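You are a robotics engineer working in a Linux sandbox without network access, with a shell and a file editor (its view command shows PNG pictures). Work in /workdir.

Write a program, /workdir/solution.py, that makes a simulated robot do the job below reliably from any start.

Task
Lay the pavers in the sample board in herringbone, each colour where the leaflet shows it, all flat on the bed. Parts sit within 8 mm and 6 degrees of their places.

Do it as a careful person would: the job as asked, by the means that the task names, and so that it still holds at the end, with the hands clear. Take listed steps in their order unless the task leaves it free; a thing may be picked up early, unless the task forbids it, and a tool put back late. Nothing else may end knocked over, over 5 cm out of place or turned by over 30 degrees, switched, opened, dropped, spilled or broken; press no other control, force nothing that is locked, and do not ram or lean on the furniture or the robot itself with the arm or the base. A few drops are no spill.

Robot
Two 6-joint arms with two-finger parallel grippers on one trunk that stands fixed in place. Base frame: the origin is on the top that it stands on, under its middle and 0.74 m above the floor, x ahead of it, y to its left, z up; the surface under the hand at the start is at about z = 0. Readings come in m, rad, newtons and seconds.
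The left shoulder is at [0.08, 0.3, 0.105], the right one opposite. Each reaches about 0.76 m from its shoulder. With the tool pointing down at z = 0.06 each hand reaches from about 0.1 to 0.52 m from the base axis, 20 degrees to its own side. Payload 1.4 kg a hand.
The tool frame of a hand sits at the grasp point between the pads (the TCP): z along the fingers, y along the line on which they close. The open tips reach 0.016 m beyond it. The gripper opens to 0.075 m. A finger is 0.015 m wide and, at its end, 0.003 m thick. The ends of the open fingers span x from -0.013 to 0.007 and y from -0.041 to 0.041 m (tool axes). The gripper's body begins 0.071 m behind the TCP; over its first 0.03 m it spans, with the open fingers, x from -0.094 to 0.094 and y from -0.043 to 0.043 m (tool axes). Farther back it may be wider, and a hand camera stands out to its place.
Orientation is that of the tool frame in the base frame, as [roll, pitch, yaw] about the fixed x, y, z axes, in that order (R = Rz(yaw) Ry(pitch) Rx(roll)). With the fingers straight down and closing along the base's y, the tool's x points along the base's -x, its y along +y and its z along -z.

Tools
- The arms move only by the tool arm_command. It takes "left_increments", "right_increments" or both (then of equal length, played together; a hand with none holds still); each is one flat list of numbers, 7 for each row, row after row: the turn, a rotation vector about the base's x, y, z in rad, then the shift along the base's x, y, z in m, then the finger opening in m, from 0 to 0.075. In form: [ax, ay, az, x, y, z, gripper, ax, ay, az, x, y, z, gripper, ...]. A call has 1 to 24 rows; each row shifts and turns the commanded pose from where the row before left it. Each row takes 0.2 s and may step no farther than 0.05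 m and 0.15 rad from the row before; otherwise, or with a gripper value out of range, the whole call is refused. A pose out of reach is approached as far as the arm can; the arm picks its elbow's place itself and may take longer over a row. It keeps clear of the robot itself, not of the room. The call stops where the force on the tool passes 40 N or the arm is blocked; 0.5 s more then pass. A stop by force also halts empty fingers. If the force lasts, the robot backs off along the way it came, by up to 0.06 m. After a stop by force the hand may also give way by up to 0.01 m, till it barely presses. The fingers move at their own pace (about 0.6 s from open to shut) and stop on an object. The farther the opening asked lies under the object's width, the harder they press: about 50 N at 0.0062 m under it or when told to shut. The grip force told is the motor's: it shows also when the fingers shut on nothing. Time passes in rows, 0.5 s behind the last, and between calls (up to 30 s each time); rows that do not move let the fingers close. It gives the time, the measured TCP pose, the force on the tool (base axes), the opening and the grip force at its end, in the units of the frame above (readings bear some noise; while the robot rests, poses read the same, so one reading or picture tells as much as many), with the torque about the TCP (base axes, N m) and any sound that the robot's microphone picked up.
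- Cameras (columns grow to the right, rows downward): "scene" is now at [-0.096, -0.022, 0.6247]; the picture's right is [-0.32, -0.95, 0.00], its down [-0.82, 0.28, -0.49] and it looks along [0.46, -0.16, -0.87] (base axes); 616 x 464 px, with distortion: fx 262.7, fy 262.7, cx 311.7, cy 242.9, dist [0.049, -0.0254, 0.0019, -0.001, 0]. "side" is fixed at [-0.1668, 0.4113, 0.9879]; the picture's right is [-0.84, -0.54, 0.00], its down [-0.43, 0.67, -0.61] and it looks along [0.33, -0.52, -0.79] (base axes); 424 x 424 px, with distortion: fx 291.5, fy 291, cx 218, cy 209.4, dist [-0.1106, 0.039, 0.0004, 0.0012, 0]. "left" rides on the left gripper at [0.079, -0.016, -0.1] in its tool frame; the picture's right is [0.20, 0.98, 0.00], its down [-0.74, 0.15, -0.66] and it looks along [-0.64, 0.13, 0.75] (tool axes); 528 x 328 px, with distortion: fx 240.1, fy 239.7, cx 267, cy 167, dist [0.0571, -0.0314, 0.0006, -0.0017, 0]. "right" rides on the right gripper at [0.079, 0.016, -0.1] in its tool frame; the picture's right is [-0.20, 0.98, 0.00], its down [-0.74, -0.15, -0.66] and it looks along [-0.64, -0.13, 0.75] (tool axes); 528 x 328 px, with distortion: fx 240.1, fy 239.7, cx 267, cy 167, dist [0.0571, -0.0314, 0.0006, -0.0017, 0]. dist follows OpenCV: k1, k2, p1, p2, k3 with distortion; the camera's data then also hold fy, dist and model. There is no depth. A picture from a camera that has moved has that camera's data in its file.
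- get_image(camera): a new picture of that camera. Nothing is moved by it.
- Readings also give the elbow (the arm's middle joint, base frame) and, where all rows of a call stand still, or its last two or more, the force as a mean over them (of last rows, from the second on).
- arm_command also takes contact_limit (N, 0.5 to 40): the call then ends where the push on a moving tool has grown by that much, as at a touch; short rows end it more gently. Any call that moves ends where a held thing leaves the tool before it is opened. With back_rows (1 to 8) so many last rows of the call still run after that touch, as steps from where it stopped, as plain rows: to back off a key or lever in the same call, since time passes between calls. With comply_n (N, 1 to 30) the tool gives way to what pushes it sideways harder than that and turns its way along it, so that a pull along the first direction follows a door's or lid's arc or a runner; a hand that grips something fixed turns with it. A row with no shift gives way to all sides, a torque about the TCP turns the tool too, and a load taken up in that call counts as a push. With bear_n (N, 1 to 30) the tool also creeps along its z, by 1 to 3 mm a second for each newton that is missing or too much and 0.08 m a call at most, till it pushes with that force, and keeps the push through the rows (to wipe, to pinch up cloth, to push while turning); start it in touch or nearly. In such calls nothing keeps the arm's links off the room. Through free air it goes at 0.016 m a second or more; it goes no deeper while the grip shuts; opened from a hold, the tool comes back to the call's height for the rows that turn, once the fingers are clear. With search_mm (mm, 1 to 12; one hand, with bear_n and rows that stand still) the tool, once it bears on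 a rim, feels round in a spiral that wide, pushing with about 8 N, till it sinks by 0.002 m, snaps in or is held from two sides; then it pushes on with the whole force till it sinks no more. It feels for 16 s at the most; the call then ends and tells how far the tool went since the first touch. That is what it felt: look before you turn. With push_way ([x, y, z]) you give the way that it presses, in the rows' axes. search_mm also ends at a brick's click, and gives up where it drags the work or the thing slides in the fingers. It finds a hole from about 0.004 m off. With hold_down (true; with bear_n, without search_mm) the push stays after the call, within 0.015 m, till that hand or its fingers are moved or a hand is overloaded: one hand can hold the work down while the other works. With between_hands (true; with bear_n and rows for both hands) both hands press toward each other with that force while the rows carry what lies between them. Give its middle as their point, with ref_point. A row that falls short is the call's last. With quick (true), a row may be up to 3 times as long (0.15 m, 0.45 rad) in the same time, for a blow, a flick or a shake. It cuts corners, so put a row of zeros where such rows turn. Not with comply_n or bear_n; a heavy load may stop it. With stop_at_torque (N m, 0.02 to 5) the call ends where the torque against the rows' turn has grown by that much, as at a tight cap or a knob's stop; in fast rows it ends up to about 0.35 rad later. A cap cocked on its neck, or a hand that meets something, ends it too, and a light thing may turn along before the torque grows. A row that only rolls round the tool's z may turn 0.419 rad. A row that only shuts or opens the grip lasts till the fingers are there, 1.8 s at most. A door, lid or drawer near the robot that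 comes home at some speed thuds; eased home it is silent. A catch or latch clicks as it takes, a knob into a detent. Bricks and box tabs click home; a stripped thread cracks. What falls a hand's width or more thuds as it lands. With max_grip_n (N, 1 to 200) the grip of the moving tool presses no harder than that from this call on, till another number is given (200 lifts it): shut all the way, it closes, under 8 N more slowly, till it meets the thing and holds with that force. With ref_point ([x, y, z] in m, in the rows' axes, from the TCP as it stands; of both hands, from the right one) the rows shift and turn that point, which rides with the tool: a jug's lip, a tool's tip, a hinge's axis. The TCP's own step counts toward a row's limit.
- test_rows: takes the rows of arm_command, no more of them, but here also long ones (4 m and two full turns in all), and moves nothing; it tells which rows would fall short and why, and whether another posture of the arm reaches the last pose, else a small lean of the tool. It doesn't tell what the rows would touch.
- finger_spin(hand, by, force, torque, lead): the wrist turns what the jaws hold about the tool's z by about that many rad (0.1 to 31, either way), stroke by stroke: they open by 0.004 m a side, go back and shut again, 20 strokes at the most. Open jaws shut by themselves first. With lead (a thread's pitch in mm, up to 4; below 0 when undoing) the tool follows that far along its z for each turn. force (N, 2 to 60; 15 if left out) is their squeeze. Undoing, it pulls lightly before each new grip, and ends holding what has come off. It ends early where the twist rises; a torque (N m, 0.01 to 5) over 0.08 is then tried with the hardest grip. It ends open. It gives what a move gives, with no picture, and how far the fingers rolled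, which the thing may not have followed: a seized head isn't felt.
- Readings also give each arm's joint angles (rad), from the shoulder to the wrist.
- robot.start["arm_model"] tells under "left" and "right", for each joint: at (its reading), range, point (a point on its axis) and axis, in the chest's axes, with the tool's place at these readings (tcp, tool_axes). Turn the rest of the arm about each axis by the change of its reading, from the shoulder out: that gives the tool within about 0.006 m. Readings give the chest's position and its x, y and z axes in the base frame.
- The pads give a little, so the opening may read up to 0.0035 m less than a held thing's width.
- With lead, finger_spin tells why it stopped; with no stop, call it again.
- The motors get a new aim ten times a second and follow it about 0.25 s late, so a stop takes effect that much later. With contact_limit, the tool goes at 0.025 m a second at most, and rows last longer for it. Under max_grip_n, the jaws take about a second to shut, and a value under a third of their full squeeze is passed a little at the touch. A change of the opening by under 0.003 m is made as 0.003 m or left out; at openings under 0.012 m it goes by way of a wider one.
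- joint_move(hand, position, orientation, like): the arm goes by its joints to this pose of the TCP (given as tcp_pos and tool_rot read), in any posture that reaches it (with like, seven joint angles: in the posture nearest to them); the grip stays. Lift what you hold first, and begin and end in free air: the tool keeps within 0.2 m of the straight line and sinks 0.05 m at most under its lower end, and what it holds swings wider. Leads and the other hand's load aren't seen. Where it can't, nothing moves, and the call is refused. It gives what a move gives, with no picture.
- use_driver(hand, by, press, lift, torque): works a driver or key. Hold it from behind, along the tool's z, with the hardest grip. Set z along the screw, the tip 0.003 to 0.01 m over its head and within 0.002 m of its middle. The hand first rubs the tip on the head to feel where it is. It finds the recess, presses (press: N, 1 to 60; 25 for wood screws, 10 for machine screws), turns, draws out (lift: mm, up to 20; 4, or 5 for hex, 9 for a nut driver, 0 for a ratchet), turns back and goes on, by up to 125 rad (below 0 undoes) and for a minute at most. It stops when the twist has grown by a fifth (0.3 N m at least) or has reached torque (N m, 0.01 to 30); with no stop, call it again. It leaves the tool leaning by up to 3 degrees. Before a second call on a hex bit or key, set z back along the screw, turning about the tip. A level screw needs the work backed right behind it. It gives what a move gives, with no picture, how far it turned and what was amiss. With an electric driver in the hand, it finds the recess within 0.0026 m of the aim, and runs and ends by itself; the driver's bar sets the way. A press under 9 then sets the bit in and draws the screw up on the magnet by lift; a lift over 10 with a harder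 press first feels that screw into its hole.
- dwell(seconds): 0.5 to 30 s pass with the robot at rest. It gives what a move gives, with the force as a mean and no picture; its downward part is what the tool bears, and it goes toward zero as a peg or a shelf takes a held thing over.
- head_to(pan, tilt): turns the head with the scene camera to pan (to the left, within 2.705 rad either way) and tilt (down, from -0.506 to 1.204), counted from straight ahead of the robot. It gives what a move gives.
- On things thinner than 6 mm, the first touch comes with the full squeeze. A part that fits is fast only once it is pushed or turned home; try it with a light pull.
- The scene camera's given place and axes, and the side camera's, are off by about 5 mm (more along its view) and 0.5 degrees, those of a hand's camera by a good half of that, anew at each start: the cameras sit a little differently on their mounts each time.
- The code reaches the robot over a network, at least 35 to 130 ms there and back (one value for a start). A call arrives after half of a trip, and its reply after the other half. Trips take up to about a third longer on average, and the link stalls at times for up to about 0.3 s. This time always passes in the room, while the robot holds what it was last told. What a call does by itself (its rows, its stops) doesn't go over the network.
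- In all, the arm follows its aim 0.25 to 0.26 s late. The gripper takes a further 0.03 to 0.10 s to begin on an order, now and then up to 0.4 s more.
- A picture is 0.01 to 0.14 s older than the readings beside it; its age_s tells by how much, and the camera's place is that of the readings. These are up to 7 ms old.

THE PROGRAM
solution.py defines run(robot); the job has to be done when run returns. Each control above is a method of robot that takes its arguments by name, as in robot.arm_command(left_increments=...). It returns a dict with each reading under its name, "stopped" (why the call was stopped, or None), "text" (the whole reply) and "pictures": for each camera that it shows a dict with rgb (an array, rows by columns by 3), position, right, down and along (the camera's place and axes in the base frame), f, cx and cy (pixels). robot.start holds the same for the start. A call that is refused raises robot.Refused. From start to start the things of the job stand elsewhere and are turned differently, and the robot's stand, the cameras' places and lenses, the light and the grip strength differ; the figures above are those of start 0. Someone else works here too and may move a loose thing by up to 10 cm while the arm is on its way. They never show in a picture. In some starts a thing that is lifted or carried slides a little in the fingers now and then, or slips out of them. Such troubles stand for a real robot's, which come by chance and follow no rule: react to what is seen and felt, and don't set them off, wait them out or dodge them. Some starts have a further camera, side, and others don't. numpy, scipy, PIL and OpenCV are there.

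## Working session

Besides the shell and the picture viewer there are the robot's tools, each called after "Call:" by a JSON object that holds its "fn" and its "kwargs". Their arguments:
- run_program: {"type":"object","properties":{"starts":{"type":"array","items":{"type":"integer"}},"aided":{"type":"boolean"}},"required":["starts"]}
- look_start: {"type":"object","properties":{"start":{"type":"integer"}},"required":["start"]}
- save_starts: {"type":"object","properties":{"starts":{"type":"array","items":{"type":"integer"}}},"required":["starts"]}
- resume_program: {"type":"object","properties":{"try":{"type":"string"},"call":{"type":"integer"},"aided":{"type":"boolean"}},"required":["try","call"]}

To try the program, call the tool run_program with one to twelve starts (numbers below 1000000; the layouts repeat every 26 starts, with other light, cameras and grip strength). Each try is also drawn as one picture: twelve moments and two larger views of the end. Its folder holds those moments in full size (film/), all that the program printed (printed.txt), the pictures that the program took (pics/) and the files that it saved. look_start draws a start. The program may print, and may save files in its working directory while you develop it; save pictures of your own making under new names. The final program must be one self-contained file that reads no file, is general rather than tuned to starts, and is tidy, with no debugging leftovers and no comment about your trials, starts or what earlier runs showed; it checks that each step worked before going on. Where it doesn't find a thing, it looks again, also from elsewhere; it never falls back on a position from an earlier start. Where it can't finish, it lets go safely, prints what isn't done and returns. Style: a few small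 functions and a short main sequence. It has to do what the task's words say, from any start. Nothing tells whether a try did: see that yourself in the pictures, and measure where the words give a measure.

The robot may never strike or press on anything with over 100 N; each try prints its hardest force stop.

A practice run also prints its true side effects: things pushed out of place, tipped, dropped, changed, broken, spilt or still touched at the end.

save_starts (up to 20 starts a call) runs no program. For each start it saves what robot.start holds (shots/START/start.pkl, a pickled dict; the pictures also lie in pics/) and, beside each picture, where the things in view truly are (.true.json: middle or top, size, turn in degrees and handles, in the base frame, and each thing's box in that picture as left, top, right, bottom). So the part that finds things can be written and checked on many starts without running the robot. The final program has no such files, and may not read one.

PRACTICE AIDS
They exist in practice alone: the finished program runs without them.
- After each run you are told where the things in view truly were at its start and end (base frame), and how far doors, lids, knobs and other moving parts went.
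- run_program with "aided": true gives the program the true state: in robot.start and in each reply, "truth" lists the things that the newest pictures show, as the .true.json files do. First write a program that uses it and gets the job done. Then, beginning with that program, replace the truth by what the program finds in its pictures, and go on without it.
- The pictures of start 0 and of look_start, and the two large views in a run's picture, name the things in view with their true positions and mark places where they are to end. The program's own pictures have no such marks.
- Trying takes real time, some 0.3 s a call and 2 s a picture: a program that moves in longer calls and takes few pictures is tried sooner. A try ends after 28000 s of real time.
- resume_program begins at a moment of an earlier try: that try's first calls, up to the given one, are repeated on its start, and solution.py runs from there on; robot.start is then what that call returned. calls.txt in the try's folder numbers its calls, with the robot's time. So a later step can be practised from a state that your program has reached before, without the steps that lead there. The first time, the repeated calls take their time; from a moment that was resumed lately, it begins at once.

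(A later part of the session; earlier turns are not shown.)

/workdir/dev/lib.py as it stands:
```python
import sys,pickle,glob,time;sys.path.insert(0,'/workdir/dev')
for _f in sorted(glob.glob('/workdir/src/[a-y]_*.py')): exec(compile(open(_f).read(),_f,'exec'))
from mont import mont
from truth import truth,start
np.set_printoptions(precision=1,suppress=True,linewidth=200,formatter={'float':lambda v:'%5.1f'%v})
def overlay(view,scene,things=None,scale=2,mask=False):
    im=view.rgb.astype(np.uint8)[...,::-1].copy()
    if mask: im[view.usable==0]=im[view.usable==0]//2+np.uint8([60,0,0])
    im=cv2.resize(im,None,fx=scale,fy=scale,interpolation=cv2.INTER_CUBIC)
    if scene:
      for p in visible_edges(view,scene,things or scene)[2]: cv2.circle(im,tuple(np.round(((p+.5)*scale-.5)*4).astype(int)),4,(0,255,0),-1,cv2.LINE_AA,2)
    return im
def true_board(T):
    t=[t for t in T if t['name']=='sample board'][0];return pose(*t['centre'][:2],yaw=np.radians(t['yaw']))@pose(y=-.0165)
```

Call:
{"fn": "run_program", "kwargs": {"starts": [100,101,102,103,104,105,106,107,108,109,110,111], "aided": false}}

```text
start 100: the program ran to its end; ended at 1094 s after 829 calls; force stops 0; side effects: none; picture: runs/027_start100/film.png
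truly, at the start (base frame, m): sample board middle [0.383, 0.113, 0.013], turned -91.0 degrees; clay paver middle [0.306, 0.384, 0.013], turned 25.0 degrees; clay paver middle [0.26, -0.19, 0.013], turned -86.0 degrees; clay paver middle [0.18, 0.561, 0.013], turned 173.0 degrees; clay paver middle [0.599, -0.233, 0.013], turned 53.0 degrees; clay paver middle [0.573, 0.444, 0.013], turned 19.0 degrees; clay paver middle [0.157, 0.015, 0.013], turned 85.0 degrees; clay paver middle [0.382, 0.571, 0.013], turned -21.0 degrees; clay paver middle [0.277, -0.294, 0.013], turned -7.0 degrees; clay paver middle [0.441, 0.368, 0.013], turned -16.0 degrees; clay paver middle [0.445, -0.232, 0.013], turned 5.0 degrees; half paver middle [0.135, 0.152, 0.013], turned 19.0 degrees; half paver middle [0.187, -0.167, 0.013], turned 4.0 degrees; half paver middle [0.197, 0.451, 0.013], turned 129.0 degrees; half paver middle [0.442, -0.338, 0.013], turned 144.0 degrees; leaflet middle [0.676, 0.172, 0.133], turned -93.0 degrees
truly, at the end (base frame, m): sample board middle [0.383, 0.113, 0.013], turned -91.0 degrees; clay paver middle [0.393, 0.114, 0.025], turned -91.0 degrees; clay paver middle [0.344, 0.167, 0.025], turned -90.0 degrees; clay paver middle [0.444, 0.064, 0.025], turned 89.0 degrees; clay paver middle [0.291, 0.218, 0.025], turned 89.0 degrees; clay paver middle [0.287, 0.011, 0.025], turned -91.0 degrees; clay paver middle [0.368, 0.243, 0.025], turned 179.0 degrees; clay paver middle [0.368, 0.035, 0.025], turned -1.0 degrees; clay paver middle [0.315, 0.088, 0.025], turned -1.0 degrees; clay paver middle [0.42, 0.191, 0.025], turned 0.0 degrees; clay paver middle [0.417, -0.017, 0.025], turned -1.0 degrees; half paver middle [0.446, 0.14, 0.025], turned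 179.0 degrees; half paver middle [0.29, 0.141, 0.025], turned -1.0 degrees; half paver middle [0.447, 0.242, 0.025], turned -91.0 degrees; half paver middle [0.339, -0.016, 0.025], turned 89.0 degrees
cpu 69; 24:survey 14 + 0; 258:left hand  row 1 (row 1: the arm can't take that pose from this po; 259:left hand  row 6 (row 6: joint 4 at its end (1 is at the shoulder); 450:push; 472:recover True; 759:push; 782:recover True

start 101: the program ran to its end; ended at 1331 s after 969 calls; force stops 0; side effects: none; picture: runs/027_start101/film.png
truly, at the start (base frame, m): sample board middle [0.397, -0.214, 0.013], turned -96.0 degrees; clay paver middle [0.064, 0.145, 0.013], turned -154.0 degrees; clay paver middle [0.268, -0.518, 0.013], turned 4.0 degrees; clay paver middle [0.313, 0.27, 0.013], turned 45.0 degrees; clay paver middle [0.492, -0.73, 0.013], turned 53.0 degrees; clay paver middle [0.349, 0.015, 0.013], turned -179.0 degrees; clay paver middle [0.307, -0.445, 0.013], turned 3.0 degrees; clay paver middle [0.168, 0.021, 0.013], turned -153.0 degrees; clay paver middle [0.127, -0.586, 0.013], turned 53.0 degrees; clay paver middle [0.341, 0.128, 0.013], turned 33.0 degrees; clay paver middle [0.439, -0.553, 0.013], turned 36.0 degrees; half paver middle [0.125, -0.168, 0.013], turned -102.0 degrees; half paver middle [0.194, -0.377, 0.013], turned -98.0 degrees; half paver middle [0.556, 0.205, 0.013], turned -102.0 degrees; half paver middle [0.261, -0.684, 0.013], turned 74.0 degrees; box of joint sand middle [0.718, 0.36, 0.085], turned -81.0 degrees
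truly, at the end (base frame, m): sample board middle [0.397, -0.214, 0.013], turned -96.0 degrees; clay paver middle [0.292, -0.306, 0.025], turned 84.0 degrees; clay paver middle [0.452, -0.272, 0.025], turned -97.0 degrees; clay paver middle [0.364, -0.156, 0.025], turned -97.0 degrees; clay paver middle [0.314, -0.104, 0.025], turned 84.0 degrees; clay paver middle [0.407, -0.217, 0.025], turned -97.0 degrees; clay paver middle [0.442, -0.144, 0.025], turned -7.0 degrees; clay paver middle [0.42, -0.345, 0.025], turned 174.0 degrees; clay paver middle [0.396, -0.082, 0.025], turned 174.0 degrees; clay paver middle [0.326, -0.232, 0.025], turned 174.0 degrees; clay paver middle [0.374, -0.289, 0.025], turned 173.0 degrees; half paver middle [0.339, -0.336, 0.025], turned 84.0 degrees; half paver middle [0.46, -0.197, 0.025], turned -97.0 degrees; half paver middle [0.306, -0.18, 0.025], turned 84.0 degrees; half paver middle [0.471, -0.091, 0.025], turned 173.0 degrees
cpu 108; 24:survey 14 + 0; 188:slid [ -6.0  -1.3]; 374:STOP  the held thing left the tool; the commanded pose is now the; 379:recover True; 432:slid [ -4.0  -1.0]; 467:push; 490:recover True; 513:survey 6 + 8; 515:push; 535:recover True; 558:survey 6 + 8; 866:push; 892:recover True; 945:slid [ -6.3  -1.2]

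start 102: the program ran to its end; ended at 1217 s after 850 calls; force stops 0; side effects: none; picture: runs/027_start102/film.png
truly, at the start (base frame, m): sample board middle [0.307, -0.311, 0.013], turned 177.0 degrees; clay paver middle [-0.004, -0.104, 0.013], turned 155.0 degrees; clay paver middle [0.077, -0.642, 0.013], turned -101.0 degrees; clay paver middle [0.442, -0.084, 0.013], turned -134.0 degrees; clay paver middle [0.442, -0.537, 0.013], turned 6.0 degrees; clay paver middle [0.14, -0.004, 0.013], turned -82.0 degrees; clay paver middle [0.229, -0.537, 0.013], turned 8.0 degrees; clay paver middle [0.278, 0.025, 0.013], turned 2.0 degrees; clay paver middle [0.196, -0.749, 0.013], turned -141.0 degrees; clay paver middle [0.504, 0.185, 0.013], turned -74.0 degrees; clay paver middle [0.378, -0.701, 0.013], turned -173.0 degrees; half paver middle [0.235, -0.103, 0.013], turned 68.0 degrees; half paver middle [0.267, -0.625, 0.013], turned 131.0 degrees; half paver middle [0.437, 0.013, 0.013], turned -92.0 degrees; half paver middle [0.431, -0.792, 0.013], turned 15.0 degrees; leaflet middle [0.625, -0.26, 0.133], turned -93.0 degrees
truly, at the end (base frame, m): sample board middle [0.307, -0.311, 0.013], turned 177.0 degrees; clay paver middle [-0.004, -0.104, 0.013], turned 155.0 degrees; clay paver middle [0.25, -0.37, 0.025], turned -3.0 degrees; clay paver middle [0.362, -0.271, 0.025], turned 177.0 degrees; clay paver middle [0.415, -0.222, 0.025], turned -3.0 degrees; clay paver middle [0.304, -0.322, 0.025], turned 176.0 degrees; clay paver middle [0.379, -0.349, 0.025], turned -93.0 degrees; clay paver middle [0.437, -0.302, 0.025], turned -93.0 degrees; clay paver middle [0.175, -0.34, 0.025], turned 87.0 degrees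; clay paver middle [0.284, -0.242, 0.025], turned -93.0 degrees; clay paver middle [0.229, -0.293, 0.025], turned 87.0 degrees; half paver middle [0.432, -0.379, 0.025], turned -93.0 degrees; half paver middle [0.326, -0.374, 0.025], turned -4.0 degrees; half paver middle [0.337, -0.219, 0.025], turned -93.0 degrees; half paver middle [0.181, -0.263, 0.025], turned -93.0 degrees
Not done: the robot's own body is in the way to the red pavers; 13 of 14 pavers are laid.
cpu 332; 24:survey 14 + 0; 30:pick failed; 35:recover True; 58:survey 14 + 0; 655:push; 679:recover True; 729:refused; 731:refused; 733:refused; 735:refused; 736:refused; 737:refused; 739:refused; 741:refused; 743:refused; 745:refused; 747:refused; 749:refused; 750:refused; 753:refused; 754:refused; 755:refused; 756:refused; 758:refused; 759:refused; 761:refused; 763:refused; 765:refused; 767:refused; 769:refused; 770:refused; 771:refused; 772:refused; 773:refused; 775:refused; 777:refused; 779:refused; 781:refused; 782:refused; 784:refused; 785:refused; 787:refused; 788:refused; 789:refused; 791:refused; 792:refused; 793:refused; 794:refused; 795:refused; 796:refused; 797:refused; 798:refused; 799:refused; 801:refused; 803:refused; 804:refused; 805:refused; 807:refused; 809:refused; 810:refused; 811:refused; 812:refused; 814:refused; 815:refused; 817:refused; 819:refused; 821:refused; 823:refuse

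start 103: the program ran to its end; ended at 1164 s after 884 calls; force stops 0; side effects: none; picture: runs/027_start103/film.png
truly, at the start (base frame, m): sample board middle [0.364, -0.251, 0.013], turned -86.0 degrees; clay paver middle [0.382, 0.016, 0.013], turned -28.0 degrees; clay paver middle [0.128, -0.465, 0.013], turned 29.0 degrees; clay paver middle [0.067, -0.12, 0.013], turned -79.0 degrees; clay paver middle [0.495, -0.52, 0.013], turned -170.0 degrees; clay paver middle [0.39, 0.244, 0.013], turned -113.0 degrees; clay paver middle [0.259, -0.518, 0.013], turned 20.0 degrees; clay paver middle [0.372, 0.118, 0.013], turned 4.0 degrees; clay paver middle [0.244, -0.668, 0.013], turned 138.0 degrees; clay paver middle [0.21, 0.193, 0.013], turned 157.0 degrees; clay paver middle [0.617, -0.607, 0.013], turned 68.0 degrees; half paver middle [0.237, 0.012, 0.013], turned 6.0 degrees; half paver middle [0.157, -0.215, 0.013], turned -25.0 degrees; half paver middle [0.573, 0.129, 0.013], turned -176.0 degrees; half paver middle [0.483, -0.647, 0.013], turned 5.0 degrees; leaflet middle [0.669, -0.149, 0.133], turned -93.0 degrees
truly, at the end (base frame, m): sample board middle [0.364, -0.251, 0.013], turned -86.0 degrees; clay paver middle [0.429, -0.296, 0.025], turned 94.0 degrees; clay paver middle [0.32, -0.203, 0.025], turned -85.0 degrees; clay paver middle [0.279, -0.359, 0.025], turned -86.0 degrees; clay paver middle [0.374, -0.25, 0.025], turned 93.0 degrees; clay paver middle [0.264, -0.155, 0.025], turned 94.0 degrees; clay paver middle [0.339, -0.124, 0.025], turned 3.0 degrees; clay paver middle [0.407, -0.376, 0.025], turned 5.0 degrees; clay paver middle [0.393, -0.171, 0.025], turned -175.0 degrees; clay paver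 middle [0.354, -0.328, 0.025], turned -176.0 degrees; clay paver middle [0.299, -0.281, 0.025], turned -176.0 degrees; half paver middle [0.416, -0.119, 0.025], turned 95.0 degrees; half paver middle [0.423, -0.22, 0.025], turned -87.0 degrees; half paver middle [0.268, -0.231, 0.025], turned 4.0 degrees; half paver middle [0.33, -0.38, 0.025], turned -86.0 degrees
cpu 76; 24:survey 14 + 0; 541:push; 566:recover True; 568:push; 591:recover True; 720:push; 745:recover True; 798:refused

start 104: the program ran to its end; ended at 1293 s after 964 calls; force stops 0; side effects: none; picture: runs/027_start104/film.png
truly, at the start (base frame, m): sample board middle [0.332, -0.264, 0.013], turned -89.0 degrees; clay paver middle [0.109, 0.116, 0.013], turned -75.0 degrees; clay paver middle [0.292, -0.546, 0.013], turned -3.0 degrees; clay paver middle [0.363, 0.022, 0.013], turned 29.0 degrees; clay paver middle [0.455, -0.494, 0.013], turned -8.0 degrees; clay paver middle [0.045, -0.122, 0.013], turned -117.0 degrees; clay paver middle [0.018, -0.523, 0.013], turned 82.0 degrees; clay paver middle [0.561, 0.102, 0.013], turned 111.0 degrees; clay paver middle [0.303, -0.634, 0.013], turned -22.0 degrees; clay paver middle [0.505, 0.216, 0.013], turned 162.0 degrees; clay paver middle [0.533, -0.602, 0.013], turned 177.0 degrees; half paver middle [0.141, -0.199, 0.013], turned 62.0 degrees; half paver middle [0.4, -0.772, 0.013], turned -75.0 degrees; half paver middle [0.231, 0.066, 0.013], turned 87.0 degrees; half paver middle [0.504, -0.691, 0.013], turned 14.0 degrees; box of joint sand middle [0.668, 0.31, 0.085], turned -81.0 degrees
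truly, at the end (base frame, m): sample board middle [0.332, -0.264, 0.013], turned -89.0 degrees; clay paver middle [0.289, -0.213, 0.025], turned -88.0 degrees; clay paver middle [0.395, -0.313, 0.025], turned -88.0 degrees; clay paver middle [0.342, -0.263, 0.025], turned -89.0 degrees; clay paver middle [0.236, -0.162, 0.025], turned 91.0 degrees; clay paver middle [0.24, -0.367, 0.025], turned 91.0 degrees; clay paver middle [0.314, -0.135, 0.025], turned -180.0 degrees; clay paver middle [0.32, -0.341, 0.025], turned 2.0 degrees; clay paver middle [0.364, -0.185, 0.025], turned 2.0 degrees; clay paver middle [0.371, -0.393, 0.025], turned 1.0 degrees; clay paver middle [0.265, -0.291, 0.025], turned -179.0 degrees; half paver middle [0.392, -0.238, 0.025], turned 1.0 degrees; half paver middle [0.238, -0.241, 0.025], turned 1.0 degrees; half paver middle [0.39, -0.134, 0.025], turned -179.0 degrees; half paver middle [0.295, -0.394, 0.025], turned 1.0 degrees
cpu 94; 24:survey 14 + 0; 183:pick failed; 188:recover True; 225:slid [  3.9   4.0]; 522:push; 543:recover True; 625:push; 645:recover True; 722:push; 749:recover True; 798:push; 820:recover True

start 105: the program ran to its end; ended at 1194 s after 847 calls; force stops 0; side effects: none; picture: runs/027_start105/film.png
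truly, at the start (base frame, m): sample board middle [0.368, -0.247, 0.013], turned 177.0 degrees; clay paver middle [0.377, 0.121, 0.013], turned -22.0 degrees; clay paver middle [0.346, -0.541, 0.013], turned -164.0 degrees; clay paver middle [0.492, -0.025, 0.013], turned 95.0 degrees; clay paver middle [0.457, -0.439, 0.013], turned -3.0 degrees; clay paver middle [0.207, 0.259, 0.013], turned -107.0 degrees; clay paver middle [0.131, -0.552, 0.013], turned 0.0 degrees; clay paver middle [0.114, -0.01, 0.013], turned 76.0 degrees; clay paver middle [0.261, -0.673, 0.013], turned -30.0 degrees; clay paver middle [0.365, 0.347, 0.013], turned 151.0 degrees; clay paver middle [0.577, -0.532, 0.013], turned -26.0 degrees; half paver middle [0.308, -0.018, 0.013], turned -156.0 degrees; half paver middle [0.243, -0.45, 0.013], turned -50.0 degrees; half paver middle [0.517, 0.25, 0.013], turned -83.0 degrees; half paver middle [0.51, -0.707, 0.013], turned 11.0 degrees; box of joint sand middle [0.718, 0.36, 0.085], turned -81.0 degrees
truly, at the end (base frame, m): sample board middle [0.368, -0.247, 0.013], turned 177.0 degrees; clay paver middle [0.475, -0.158, 0.025], turned -3.0 degrees; clay paver middle [0.365, -0.257, 0.025], turned 177.0 degrees; clay paver middle [0.421, -0.208, 0.025], turned 177.0 degrees; clay paver middle [0.314, -0.307, 0.025], turned -3.0 degrees; clay paver middle [0.269, -0.151, 0.025], turned -3.0 degrees; clay paver middle [0.496, -0.235, 0.025], turned -93.0 degrees; clay paver middle [0.291, -0.228, 0.025], turned -93.0 degrees; clay paver middle [0.442, -0.286, 0.025], turned -92.0 degrees; clay paver middle [0.237, -0.276, 0.025], turned -92.0 degrees; clay paver middle [0.344, -0.18, 0.025], turned 87.0 degrees; half paver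 middle [0.39, -0.309, 0.025], turned 87.0 degrees; half paver middle [0.492, -0.313, 0.025], turned -178.0 degrees; half paver middle [0.397, -0.155, 0.025], turned -92.0 degrees; half paver middle [0.24, -0.2, 0.025], turned 87.0 degrees
cpu 96; 24:survey 14 + 0; 548:push; 569:recover True; 711:push; 734:recover True; 773:not seated; 789:recover True

start 106: the program ran to its end; ended at 1257 s after 926 calls; force stops 0; side effects: none; picture: runs/027_start106/film.png
truly, at the start (base frame, m): sample board middle [0.408, -0.313, 0.013], turned -91.0 degrees; clay paver middle [0.14, 0.026, 0.013], turned -93.0 degrees; clay paver middle [0.327, -0.779, 0.013], turned 70.0 degrees; clay paver middle [0.311, 0.153, 0.013], turned -138.0 degrees; clay paver middle [0.529, -0.542, 0.013], turned 17.0 degrees; clay paver middle [0.518, 0.039, 0.013], turned -29.0 degrees; clay paver middle [0.301, -0.597, 0.013], turned 64.0 degrees; clay paver middle [0.308, 0.035, 0.013], turned -30.0 degrees; clay paver middle [0.194, -0.362, 0.013], turned -70.0 degrees; clay paver middle [0.49, -0.076, 0.013], turned 2.0 degrees; clay paver middle [0.566, -0.689, 0.013], turned 49.0 degrees; half paver middle [0.101, -0.164, 0.013], turned -104.0 degrees; half paver middle [0.423, -0.612, 0.013], turned -60.0 degrees; half paver middle [0.548, 0.133, 0.013], turned 2.0 degrees; half paver middle [0.118, -0.686, 0.013], turned 86.0 degrees; box of joint sand middle [0.718, 0.26, 0.085], turned -81.0 degrees
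truly, at the end (base frame, m): sample board middle [0.408, -0.313, 0.013], turned -91.0 degrees; clay paver middle [0.469, -0.365, 0.025], turned -91.0 degrees; clay paver middle [0.315, -0.413, 0.025], turned 89.0 degrees; clay paver middle [0.418, -0.316, 0.025], turned -91.0 degrees; clay paver middle [0.316, -0.211, 0.025], turned 89.0 degrees; clay paver middle [0.369, -0.258, 0.025], turned 88.0 degrees; clay paver middle [0.446, -0.239, 0.025], turned 178.0 degrees; clay paver middle [0.394, -0.183, 0.025], turned 179.0 degrees; clay paver middle [0.392, -0.391, 0.025], turned -1.0 degrees; clay paver middle [0.442, -0.443, 0.025], turned 0.0 degrees; clay paver middle [0.341, -0.338, 0.025], turned 178.0 degrees; half paver middle [0.366, -0.442, 0.025], turned -91.0 degrees; half paver middle [0.47, -0.289, 0.025], turned -2.0 degrees; half paver middle [0.317, -0.287, 0.025], turned 88.0 degrees; half paver middle [0.473, -0.188, 0.025], turned -1.0 degrees
cpu 97; 24:survey 14 + 0; 381:push; 403:recover True; 483:push; 504:recover True; 608:push; 631:recover True; 633:push; 659:recover True; 850:push; 878:recover True

start 107: the program ran to its end; ended at 997 s after 773 calls; force stops 0; side effects: none; picture: runs/027_start107/film.png
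truly, at the start (base frame, m): sample board middle [0.377, 0.016, 0.013], turned 179.0 degrees; clay paver middle [0.263, 0.256, 0.013], turned 164.0 degrees; clay paver middle [0.338, -0.261, 0.013], turned 106.0 degrees; clay paver middle [0.307, 0.512, 0.013], turned 59.0 degrees; clay paver middle [0.457, -0.222, 0.013], turned 24.0 degrees; clay paver middle [0.596, 0.304, 0.013], turned -151.0 degrees; clay paver middle [0.196, -0.426, 0.013], turned 180.0 degrees; clay paver middle [0.253, 0.372, 0.013], turned -15.0 degrees; clay paver middle [0.345, -0.469, 0.013], turned -134.0 degrees; clay paver middle [0.442, 0.297, 0.013], turned 32.0 degrees; clay paver middle [0.589, -0.341, 0.013], turned -179.0 degrees; half paver middle [0.076, 0.114, 0.013], turned 123.0 degrees; half paver middle [0.219, -0.339, 0.013], turned 39.0 degrees; half paver middle [0.433, 0.471, 0.013], turned 73.0 degrees; half paver middle [0.525, -0.43, 0.013], turned 151.0 degrees; leaflet middle [0.689, 0.01, 0.133], turned -88.0 degrees
truly, at the end (base frame, m): sample board middle [0.377, 0.016, 0.013], turned 179.0 degrees; clay paver middle [0.48, 0.105, 0.025], turned 179.0 degrees; clay paver middle [0.323, -0.045, 0.025], turned -1.0 degrees; clay paver middle [0.432, 0.056, 0.025], turned -2.0 degrees; clay paver middle [0.378, 0.006, 0.025], turned -1.0 degrees; clay paver middle [0.277, 0.111, 0.025], turned 178.0 degrees; clay paver middle [0.299, 0.033, 0.025], turned -92.0 degrees; clay paver middle [0.507, 0.026, 0.025], turned 88.0 degrees; clay paver middle [0.453, -0.023, 0.025], turned -92.0 degrees; clay paver middle [0.246, -0.018, 0.025], turned -92.0 degrees; clay paver middle [0.353, 0.083, 0.025], turned -91.0 degrees; half paver middle [0.249, 0.058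, 0.025], turned -2.0 degrees; half paver middle [0.4, -0.047, 0.025], turned 89.0 degrees; half paver middle [0.403, 0.109, 0.025], turned -91.0 degrees; half paver middle [0.506, -0.05, 0.025], turned 179.0 degrees
cpu 65; 24:survey 14 + 0; 521:push; 543:recover True; 686:right hand row 1 (row 1: the arm can't take that pose from this po; 701:push; 721:recover True

start 108: the program ran to its end; ended at 1100 s after 875 calls; force stops 0; side effects: none; picture: runs/027_start108/film.png
truly, at the start (base frame, m): sample board middle [0.402, 0.18, 0.013], turned 91.0 degrees; clay paver middle [0.26, 0.469, 0.013], turned 9.0 degrees; clay paver middle [0.572, -0.277, 0.013], turned 179.0 degrees; clay paver middle [0.34, 0.652, 0.013], turned -31.0 degrees; clay paver middle [0.405, -0.044, 0.013], turned 1.0 degrees; clay paver middle [0.212, 0.629, 0.013], turned 81.0 degrees; clay paver middle [0.166, 0.186, 0.013], turned 173.0 degrees; clay paver middle [0.437, 0.523, 0.013], turned 17.0 degrees; clay paver middle [0.328, -0.226, 0.013], turned 14.0 degrees; clay paver middle [0.444, 0.429, 0.013], turned -5.0 degrees; clay paver middle [0.549, -0.166, 0.013], turned -12.0 degrees; half paver middle [0.212, 0.349, 0.013], turned 37.0 degrees; half paver middle [0.058, 0.133, 0.013], turned -138.0 degrees; half paver middle [0.552, 0.513, 0.013], turned -13.0 degrees; half paver middle [0.099, 0.03, 0.013], turned -174.0 degrees; leaflet middle [0.672, 0.142, 0.133], turned -95.0 degrees
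truly, at the end (base frame, m): sample board middle [0.402, 0.18, 0.013], turned 91.0 degrees; clay paver middle [0.339, 0.232, 0.025], turned 91.0 degrees; clay paver middle [0.494, 0.286, 0.025], turned -89.0 degrees; clay paver middle [0.443, 0.128, 0.025], turned -89.0 degrees; clay paver middle [0.498, 0.081, 0.025], turned -89.0 degrees; clay paver middle [0.391, 0.181, 0.025], turned -90.0 degrees; clay paver middle [0.362, 0.309, 0.025], turned -179.0 degrees; clay paver middle [0.42, 0.051, 0.025], turned 2.0 degrees; clay paver middle [0.415, 0.258, 0.025], turned 1.0 degrees; clay paver middle [0.367, 0.104, 0.025], turned 1.0 degrees; clay paver middle [0.467, 0.208, 0.025], turned 1.0 degrees; half paver middle [0.342, 0.049, 0.025], turned 1.0 degrees; half paver middle [0.496, 0.157, 0.025], turned 1.0 degrees; half paver middle [0.442, 0.309, 0.025], turned 1.0 degrees; half paver middle [0.34, 0.156, 0.025], turned -90.0 degrees
cpu 62; 24:survey 14 + 0; 697:push; 720:recover True

start 109: the program ran to its end; ended at 1205 s after 887 calls; force stops 0; side effects: none; picture: runs/027_start109/film.png
truly, at the start (base frame, m): sample board middle [0.31, -0.292, 0.013], turned 7.0 degrees; clay paver middle [0.299, -0.059, 0.013], turned -4.0 degrees; clay paver middle [0.328, -0.628, 0.013], turned 1.0 degrees; clay paver middle [0.356, 0.163, 0.013], turned -178.0 degrees; clay paver middle [0.461, -0.555, 0.013], turned -15.0 degrees; clay paver middle [0.607, 0.002, 0.013], turned 39.0 degrees; clay paver middle [0.114, -0.523, 0.013], turned 8.0 degrees; clay paver middle [0.398, 0.066, 0.013], turned 2.0 degrees; clay paver middle [0.31, -0.528, 0.013], turned 166.0 degrees; clay paver middle [0.446, -0.036, 0.013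], turned -135.0 degrees; clay paver middle [0.331, -0.757, 0.013], turned 55.0 degrees; half paver middle [0.077, -0.132, 0.013], turned -4.0 degrees; half paver middle [0.214, -0.523, 0.013], turned 0.0 degrees; half paver middle [0.586, 0.142, 0.013], turned -128.0 degrees; half paver middle [0.51, -0.732, 0.013], turned 165.0 degrees; leaflet middle [0.652, -0.385, 0.133], turned -91.0 degrees
truly, at the end (base frame, m): sample board middle [0.31, -0.292, 0.013], turned 7.0 degrees; clay paver middle [0.351, -0.225, 0.025], turned 7.0 degrees; clay paver middle [0.308, -0.281, 0.025], turned 7.0 degrees; clay paver middle [0.218, -0.396, 0.025], turned -174.0 degrees; clay paver middle [0.264, -0.339, 0.025], turned 7.0 degrees; clay paver middle [0.422, -0.374, 0.025], turned 7.0 degrees; clay paver middle [0.184, -0.322, 0.025], turned 96.0 degrees; clay paver middle [0.343, -0.355, 0.025], turned -83.0 degrees; clay paver middle [0.229, -0.267, 0.025], turned -83.0 degrees; clay paver middle [0.432, -0.241, 0.025], turned -83.0 degrees; clay paver middle [0.387, -0.297, 0.025], turned 97.0 degrees; half paver middle [0.276, -0.234, 0.025], turned 7.0 degrees; half paver middle [0.174, -0.247, 0.025], turned -84.0 degrees; half paver middle [0.293, -0.387, 0.025], turned 6.0 degrees; half paver middle [0.443, -0.316, 0.025], turned 97.0 degrees
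cpu 88; 24:survey 14 + 0; 585:push; 606:recover True; 682:push; 704:recover True; 706:push; 727:recover True; 774:push; 804:recover True; 806:push; 828:recover True

start 110: the program ran to its end; ended at 1040 s after 768 calls; force stops 0; side effects: none; picture: runs/027_start110/film.png
truly, at the start (base frame, m): sample board middle [0.26, 0.013, 0.013], turned -88.0 degrees; clay paver middle [0.491, -0.071, 0.013], turned 18.0 degrees; clay paver middle [0.327, -0.375, 0.013], turned 62.0 degrees; clay paver middle [0.508, 0.403, 0.013], turned 134.0 degrees; clay paver middle [0.46, -0.189, 0.013], turned 94.0 degrees; clay paver middle [0.583, 0.283, 0.013], turned 170.0 degrees; clay paver middle [0.319, -0.248, 0.013], turned -17.0 degrees; clay paver middle [0.176, 0.279, 0.013], turned 118.0 degrees; clay paver middle [0.198, -0.373, 0.013], turned -156.0 degrees; clay paver middle [0.506, 0.094, 0.013], turned 159.0 degrees; clay paver middle [0.55, -0.341, 0.013], turned 101.0 degrees; half paver middle [0.343, 0.348, 0.013], turned -162.0 degrees; half paver middle [0.371, -0.478, 0.013], turned -89.0 degrees; half paver middle [0.43, 0.529, 0.013], turned -76.0 degrees; half paver middle [0.617, -0.471, 0.013], turned 119.0 degrees; leaflet middle [0.687, -0.032, 0.133], turned -89.0 degrees
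truly, at the end (base frame, m): sample board middle [0.26, 0.013, 0.013], turned -88.0 degrees; clay paver middle [0.164, 0.115, 0.025], turned 92.0 degrees; clay paver middle [0.324, -0.034, 0.025], turned 92.0 degrees; clay paver middle [0.217, 0.066, 0.025], turned 91.0 degrees; clay paver middle [0.272, 0.018, 0.025], turned 92.0 degrees; clay paver middle [0.17, -0.093, 0.025], turned 91.0 degrees; clay paver middle [0.295, 0.094, 0.025], turned 2.0 degrees; clay paver middle [0.248, -0.064, 0.025], turned 2.0 degrees; clay paver middle [0.301, -0.116, 0.025], turned -178.0 degrees; clay paver middle [0.241, 0.143, 0.025], turned -178.0 degrees; clay paver middle [0.195, -0.015, 0.025], turned -178.0 degrees; half paver middle [0.319, 0.145, 0.025], turned 92.0 degrees; half paver middle [0.166, 0.036, 0.025], turned -88.0 degrees; half paver middle [0.321, 0.042, 0.025], turned 92.0 degrees; half paver middle [0.222, -0.116, 0.025], turned 92.0 degrees
cpu 59; 24:survey 14 + 0; 627:push; 650:recover True; 706:push; 726:recover True

start 111: the program ran to its end; ended at 1187 s after 899 calls; force stops 0; side effects: none; picture: runs/027_start111/film.png
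truly, at the start (base frame, m): sample board middle [0.398, 0.099, 0.013], turned 86.0 degrees; clay paver middle [0.174, 0.072, 0.013], turned -20.0 degrees; clay paver middle [0.166, -0.333, 0.013], turned 78.0 degrees; clay paver middle [0.195, 0.457, 0.013], turned -100.0 degrees; clay paver middle [0.548, -0.337, 0.013], turned 25.0 degrees; clay paver middle [0.592, 0.383, 0.013], turned -39.0 degrees; clay paver middle [0.167, -0.071, 0.013], turned -102.0 degrees; clay paver middle [0.475, 0.375, 0.013], turned -85.0 degrees; clay paver middle [0.309, -0.348, 0.013], turned -21.0 degrees; clay paver middle [0.393, 0.606, 0.013], turned -176.0 degrees; clay paver middle [0.416, -0.223, 0.013], turned 116.0 degrees; half paver middle [0.166, 0.215, 0.013], turned 40.0 degrees; half paver middle [0.263, -0.237, 0.013], turned 150.0 degrees; half paver middle [0.445, 0.486, 0.013], turned 124.0 degrees; half paver middle [0.441, -0.33, 0.013], turned -32.0 degrees
truly, at the end (base frame, m): sample board middle [0.398, 0.099, 0.013], turned 86.0 degrees; clay paver middle [0.34, 0.152, 0.025], turned -95.0 degrees; clay paver middle [0.497, 0.196, 0.025], turned 86.0 degrees; clay paver middle [0.386, 0.101, 0.025], turned 85.0 degrees; clay paver middle [0.433, 0.043, 0.025], turned 86.0 degrees; clay paver middle [0.483, -0.012, 0.025], turned -95.0 degrees; clay paver middle [0.404, -0.032, 0.025], turned 175.0 degrees; clay paver middle [0.355, 0.025, 0.025], turned 175.0 degrees; clay paver middle [0.467, 0.119, 0.025], turned 175.0 degrees; clay paver middle [0.371, 0.23, 0.025], turned 176.0 degrees; clay paver middle [0.418, 0.174, 0.025], turned -5.0 degrees; half paver middle [0.488, 0.064, 0.025], turned 85.0 degrees; half paver middle [0.448,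 0.223, 0.025], turned 176.0 degrees; half paver middle [0.333, 0.077, 0.025], turned -95.0 degrees; half paver middle [0.327, -0.023, 0.025], turned -95.0 degrees
cpu 82; 24:survey 13 + 0; 30:pick failed; 35:recover True; 434:push; 459:recover True; 698:pick failed; 703:recover True; 814:survey 1 + 13; 816:push; 838:recover True
```

```bash
cd /workdir; ls runs/027_start102 | grep -v '^ov' ; grep -E 'board\(|pick |push|FILL|!!' runs/027_start102/trace.txt | grep -v refused | cut -c1-420; python - <<'E'
import json,glob
for s in (24,):
    for f in glob.glob(f'shots/{s}/pics/*scene*.true.json'):
        T=json.load(open(f));T=T if isinstance(T,list) else T.get('things',T)
        print([(t['name'],t['centre'],t['yaw']) for t in T])
E
```

```text
align.pkl
calls.txt
clear0024.png
clear0058.png
film
film.png
log.pkl
pics
printed.txt
solution.py
trace.txt
  24   32.3 !! survey 14 + 0
  24   32.3 board(0.305,-0.292,0.000,177) buff(0.230,-0.106,0.013,68) buff(0.431,0.010,0.013,-3) dark(0.281,0.031,0.013,2) red(0.444,-0.080,0.013,46) dark(0.500,0.189,0.013,106) buff(0.258,-0.624,0.013,40) dark(0.372,-0.702,0.013,8) dark(0.224,-0.538,0.013,8) red(-0.005,-0.100,0.013,155) red(0.437,-0.537,0.013,7) red(0.134,-0.006,0.013,98) dark(0.194,-0.751,0.013,38) buff(0.424,-0.793,0.013,15) red(0.075,-0.643,0.013
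  24   32.3 ==== FILL 1 ('buff', 0, 0, -0.5, 0.3)
  26   32.3 pick right buff(0.230,-0.106,0.013,68) lean -0.00 q [ 51.3   9.7 116.2  54.1  -0.0  16.3]
  30   52.1 !! pick failed
  35   55.6 !! recover True
  58   89.4 !! survey 14 + 0
  58   89.4 board(0.305,-0.292,0.000,177) buff(0.168,-0.097,0.013,72) buff(0.432,0.011,0.013,-3) dark(0.279,0.031,0.013,1) red(0.445,-0.081,0.013,46) dark(0.500,0.189,0.013,106) dark(0.372,-0.702,0.013,7) buff(0.259,-0.627,0.013,40) red(0.141,0.002,0.013,97) red(-0.006,-0.101,0.013,155) dark(0.223,-0.538,0.013,8) red(0.436,-0.538,0.013,7) dark(0.193,-0.750,0.013,38) buff(0.427,-0.792,0.013,17) red(0.074,-0.643,0.013,
  60   89.4 pick right buff(0.168,-0.097,0.013,72) lean -0.00 q [ 63.0   5.4 122.0  51.0  -0.2   9.7]
 108  160.1 ==== FILL 2 ('dark', 0, 1.5, -0.5, 1.3)
 110  160.1 pick right dark(0.279,0.031,0.013,1) lean -0.00 q [ 52.0  35.0  79.9  62.4  -1.1 -50.4]
 153  213.3 ==== FILL 3 ('dark', 1, 0.5, -1.7, 0.3)
 155  213.3 pick right dark(0.223,-0.538,0.013,8) lean -0.00 q [-49.5  11.6 113.7  52.7  -0.2  58.1]
 197  264.3 ==== FILL 4 ('buff', 2, 0, -2.9, 0.3)
 199  264.3 pick right buff(0.259,-0.627,0.013,40) lean -0.00 q [-52.9  25.8  94.6  57.6  -0.7  93.1]
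 244  319.2 ==== FILL 5 ('red', 3.5, 0, -3.5, 0.3)
 246  319.2 pick right red(0.074,-0.643,0.013,-102) lean -0.00 q [-90.2  27.2  92.1  58.1  -0.8 -11.3]
 288  370.5 ==== FILL 6 ('red', 2.5, 1, -2.9, 1.3)
 290  370.5 pick right red(0.141,0.002,0.013,97) lean -0.00 q [ 78.4  20.8 101.4  55.8  -0.9  19.2]
 336  426.2 ==== FILL 7 ('dark', 5, 0.5, 0.5, 0.3)
 338  426.2 pick right dark(0.193,-0.750,0.013,38) lean 0.60 q [-57.3  40.7  83.3  49.5 -34.9  97.1]
 380  479.5 ==== FILL 8 ('red', 1.5, 2, -1.7, 2.0)
 382  479.5 pick right red(0.445,-0.081,0.013,46) lean -0.15 q [ 30.5  40.0  70.1  59.2   1.7  14.9]
 421  530.5 ==== FILL 9 ('red', 0.5, 3, -0.5, 0.7)
 423  530.5 pick right red(0.436,-0.538,0.013,7) lean -0.15 q [-31.8  41.5  68.6  61.0   4.9  38.3]
 465  582.2 ==== FILL 10 ('dark', 4, 1.5, 1.0, 1.3)
 467  582.2 pick right dark(0.372,-0.702,0.013,-173) lean 0.30 q [-62.7  45.9  66.8  58.9  15.8 -110.4]
 522  658.2 ==== FILL 11 ('dark', 3, 2.5, 0.7, 0.7)
 526  665.9 pick left dark(0.500,0.189,0.013,-74) lean -0.15 q [-15.7  44.1  64.0  67.3  -7.3 -58.3]
 567  723.6 pick right dark(0.130,-0.089,0.013,-0) lean -0.00 q [ 63.0  -3.9 130.1  51.5  -0.0 -62.7]
 613  783.3 ==== FILL 12 ('buff', 2, 3, 0.0, 0.7)
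 615  783.3 pick right buff(0.432,0.011,0.013,-3) lean -0.30 q [ 41.1  43.9  64.4  57.1 -11.9 -42.1]
 653  832.2 ==== FILL 13 ('buff', 5, 2, 0.3, 1.3)
 655  832.2 !! push
 655  832.2 push right buff(0.427,-0.792,0.013,17) to [382.7 -648.3] tilt 40 0.0 q [-55.4  57.5  55.1  26.5 -11.2 -102.9]
 679  870.3 !! recover True
 681  870.3 pick right buff(0.393,-0.662,0.013,-168) lean 0.60 q [-63.8  39.4  84.4  44.0  32.5 -106.2]
 728  935.9 ==== FILL 14 ('red', 4.5, 3, 0.0, 0.7)
[('sample board', [0.307, -0.311, 0.013], 177.0), ('clay paver', [-0.004, -0.104, 0.013], 155.0), ('clay paver', [0.077, -0.642, 0.013], -101.0), ('clay paver', [0.442, -0.084, 0.013], -134.0), ('clay paver', [0.442, -0.537, 0.013], 6.0), ('clay paver', [0.14, -0.004, 0.013], -82.0), ('clay paver', [0.229, -0.537, 0.013], 8.0), ('clay paver', [0.278, 0.025, 0.013], 2.0), ('clay paver', [0.196, -0.749, 0.013], -141.0), ('clay paver', [0.504, 0.185, 0.013], -74.0), ('clay paver', [0.378, -0.701, 0.013], -173.0), ('half paver', [0.235, -0.103, 0.013], 68.0), ('half paver', [0.267, -0.625, 0.013], 131.0), ('half paver', [0.437, 0.013, 0.013], -92.0), ('half paver', [0.431, -0.792, 0.013], 15.0), ('leaflet', [0.625, -0.26, 0.133], -93.0)]
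```

View /workdir/runs/027_start102/film.png

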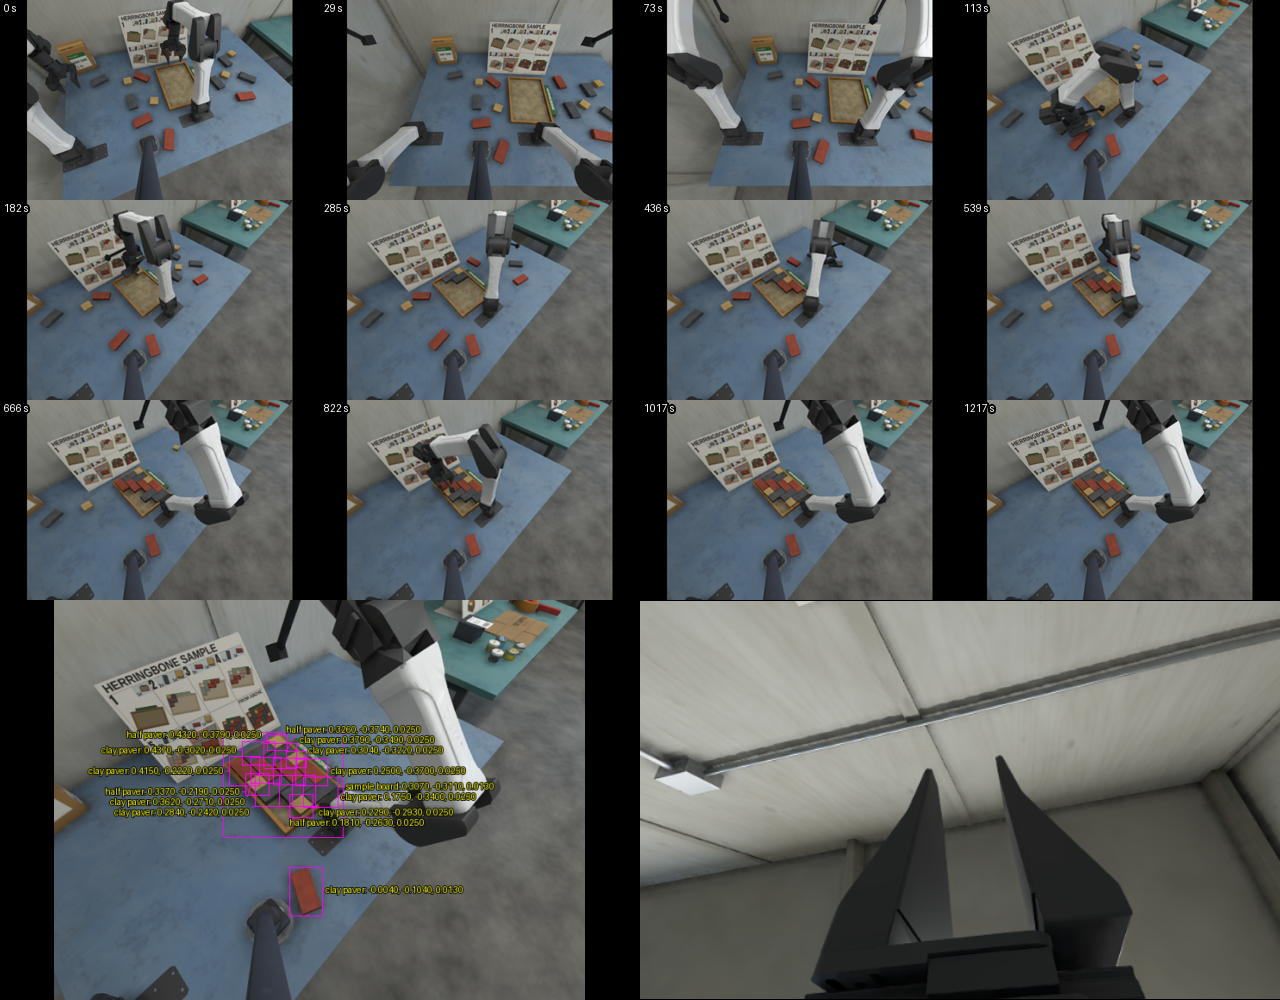

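```bash
cd /workdir && awk '$1>=728' runs/027_start102/trace.txt | grep test | cut -c1-150 | sed -E 's/^ *[0-9]+ +[0-9.]+//' | sort | uniq -c | sort -rn | head -12; for r in 018_start24 023_start24 015_start24; do echo $r; grep -E 'red\(-0.0|refused|FILL 14' runs/$r/trace.txt | grep -v board | cut -c1-200; done; python - <<'E'
import pickle
L=pickle.load(open('/workdir/runs/027_start102/log.pkl','rb'))
for i in (729,730,731,733,735,737):
    print(i,{a:b for a,b in L[i][2].items() if a not in('pictures',)})
print(L[0][2]['chest position'],L[0][2]['arm_model']['right']['point'][0])
for r in ('018_start24','023_start24'):
    L=pickle.load(open(f'/workdir/runs/{r}/log.pkl','rb'));print(L[0][2]['chest position'],L[0][2]['arm_model']['right']['point'][0])
E
```

```text
     41    test []
      3    test ["row 17, 18, 19, 20 (row 17: the arm would meet the robot's body; short by 0.027 m and 0.0 rad; no cl"]
      3    test ["row 15, 16, 17, 18, 19, 20 (row 15: the arm would meet the robot's body; short by 0.041 m and 0.157 "]
      2    test ["row 17, 19, 20 (row 17: the arm would meet the robot's body; short by 0.008 m and 0.0 rad; no clear "]
      2    test ["row 17, 18, 19, 20 (row 17: the arm would meet the robot's body; short by 0.047 m and 0.0 rad; no cl"]
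      2    test ["row 16, 17, 18, 19, 20 (row 16: the arm would meet the robot's body; short by 0.031 m and 0.087 rad;"]
      2    test ["row 15, 16, 17, 18, 19, 20 (row 15: the arm would meet the robot's body; short by 0.097 m and 0.367 "]
      2    test ["row 15, 16, 17, 18, 19, 20 (row 15: the arm would meet the robot's body; short by 0.052 m and 0.192 "]
      2    test ["row 15, 16, 17, 18, 19, 20 (row 15: the arm would meet the robot's body; short by 0.042 m and 0.157 "]
      2    test ["row 15, 16, 17, 18, 19, 20 (row 15: the arm would meet the robot's body; short by 0.032 m and 0.122 "]
      2    test ["row 14, 15, 16, 17, 18, 19, 20 (row 14: the arm would meet the robot's body; short by 0.039 m and 0."]
      2    test ["row 14, 15, 16, 17, 18, 19, 20 (row 14: the arm would meet the robot's body; short by 0.032 m and 0."]
018_start24
 691  937.7 ==== FILL 14 ('red', 4.5, 3, 0.0, 0.7)
 695  946.1 pick left red(-0.001,-0.112,0.013,-24) lean -0.15 q [-98.3  34.8  78.8  63.6  12.2  73.4]
023_start24
 758 1062.3 ==== FILL 14 ('red', 4.5, 3, 0.0, 0.7)
 763 1072.5 pick left red(-0.001,-0.111,0.013,-24) lean -0.00 q [-94.3  37.4  75.5  66.9   3.5  69.7]
015_start24
 731  985.8 refused
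 764 1031.4 refused
 842 1167.1 refused
 873 1214.3 refused
 876 1217.2 refused
 919 1277.0 ==== FILL 14 ('red', 4.5, 3, 0.0, 0.7)
 922 1279.6 refused
 925 1284.0 refused
 928 1288.3 refused
 931 1292.6 refused
 936 1303.3 refused
 938 1303.3 refused
 941 1309.3 refused
 944 1313.7 refused
 946 1313.7 refused
 949 1320.0 refused
 952 1324.4 refused
 954 1324.4 refused
 956 1329.9 refused
 958 1333.5 refused
 960 1337.1 refused
 961 1337.1 refused
 962 1337.1 refused
 963 1337.1 refused
 965 1343.4 refused
 966 1343.4 refused
 968 1347.8 refused
 970 1351.7 refused
 972 1355.3 push right red(-0.001,-0.112,0.013,155) to [-78.3 -76.6] tilt 17 0.03 q [ 95.9 -29.8 148.9  46.2  11.4  59.0]
 990 1382.5 fallen 0.63 red(-0.069,-0.068,0.013,154) tilt 0 true(-0.064,-0.072,0.013,155,tilt 0) 0
 993 1390.9 refused
 997 1395.0 refused
729 {'stopped': None, 'right hand would fall short': "row 15, 16, 17, 18, 19, 20 (row 15: the arm would meet the robot's body; short by 0.041 m and 0.157 rad; another posture of the arm reaches the last pose)"}
730 {'stopped': None, 'every row is in reach': ''}
731 {'stopped': None, 'right hand would fall short': "row 15, 16, 17, 18, 19, 20 (row 15: the arm would meet the robot's body; short by 0.083 m and 0.314 rad; another posture of the arm reaches the last pose)"}
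733 {'stopped': None, 'right hand would fall short': "row 15, 16, 17, 18, 19, 20 (row 15: the arm would meet the robot's body; short by 0.046 m and 0.157 rad; no clear posture reaches the last pose from here; it does with the tool turned by [0.244, 0.087, 0.017] rad about the base axes)"}
735 {'stopped': None, 'right hand would fall short': "row 15, 16, 17, 18, 19, 20 (row 15: the arm would meet the robot's body; short by 0.045 m and 0.175 rad; another posture of the arm reaches the last pose)"}
737 {'stopped': None, 'right hand would fall short': "row 14, 15, 16, 17, 18, 19, 20 (row 14: the arm would meet the robot's body; short by 0.041 m and 0.157 rad; another posture of the arm reaches the last pose)"}
[-0.0002, 0.0001, 0.1049] [0.06, -0.3, -0.0409]
[-0.0003, -0.0001, 0.1051] [0.06, -0.3, -0.0409]
[-0.0003, -0.0001, 0.1051] [0.06, -0.3, -0.0409]
```

```bash
cd /workdir && cat dev/h0.py; cat dev/exp13.py | head -30; cat dev/ed.py
```

```text
exec(open('dev/lib.py').read())
import re,os
class Stub:
    def __init__(s,st): s.start=st
def mkworld(run,nlaid=0):
    d='runs/'+run;n=int(run.split('start')[1])
    w=World(Stub(start(n)));T=open(d+'/trace.txt').read().split('\n')
    for k,*v in re.findall(r'(\w+)\(([-.\d]+),([-.\d]+),([-.\d]+),([-.\d]+)\)',T[1]):
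        x,y,z,a=map(float,v);P=pose(x,y,z,yaw=np.radians(a))
        if k=='board': w.board=new_board(P)
        else: w.loose.append(new_paver(k,flat(P,0)))
    w.laid=[new_paver(s[0],w.board.place@slot_of(s)) for s in PATTERN[:nlaid]]
    w.clear=cv2.imread(sorted(glob.glob(d+'/clear*.png'))[0],0)[::-1,::-1]>0;w.blocked=np.float32(ndimage.distance_transform_edt(~w.clear)*CELL)
    return w

# ---- practice only: let pavers go with a rolled hand, so that they land on their sides (table and board)
_done=set();_insert=insert;_pick=pick
def _roll_off(world,arm,at,rnd,tag):
    r=rnd.choice([-1,1])*rnd.uniform(1.0,1.3);h=arm.hold;p=arm.held
    for s in (1,-1):
        T=at@pose(roll=s*r)
        q=arm.joints_for(T@inv(h))
        if (q>LOWEST+.1).all() and (q<HIGHEST-.1).all() and blocked_depth(world,apply(T@inv(h),[[0,0,-.25],[.1,0,-.1],[-.1,0,-.1]])).max()<.005 and body_room(arm,T@inv(h),q)>.03:
            back=arm.joints
            arm.move(arm.joints_for(pose(z=.03)@T@inv(h)),.02);arm.move(q,.02)
            _say('DROP',tag,len(world.laid)+1);arm.held=None;arm.set_grip(OPEN)
            arm.move(arm.joints_for(pose(z=.07)@T@inv(h)),.02);arm.move(arm.joints_for(pose(z=.03)@at@inv(h)),.02);arm.held=p;raise Slipped
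def _rnd(world,k): return np.random.default_rng([len(world.laid),k,int(abs(world.robot.start['left_tcp_pos'][0])*1e4)])
def insert(world,arm,slot):
    n=len(world.laid);rnd=_rnd(world,7)
    if n not in _done and rnd.random()<.2:
        _done.add(n);d=rnd.normal(size=3)*[.025,.025,.15]
        _roll_off(world,arm,pose(*d[:2])@flat(world.board.place@slot,LAID_TOP+.035)@pose(yaw=d[2]),rnd,'board')
    return _insert(world,arm,slot)
def pick(world,arm,paver,grasp):
    ok=_pick(world,arm,paver,grasp);n=len(world.laid);rnd=_rnd(world,8)
    if ok and n not in _done and rnd.random()<.2:
        _done.add(n);_roll_off(world,arm,flat(arm.place()@arm.hold,.05),rnd,'table')
    return ok
def sub(f,a,b):
    f='/workdir/src/'+f.split('/')[-1];s=open(f).read();assert s.count(a)>=1,(f,a);open(f,'w').write(s.replace(a,b,1))
def cut(f,a,b,new):
    """replace from a up to (not incl.) b; b=None: to the end"""
    f='/workdir/src/'+f.split('/')[-1];s=open(f).read();i=s.index(a);j=s.index(b,i+1) if b else len(s);open(f,'w').write(s[:i]+new+s[j:])
```

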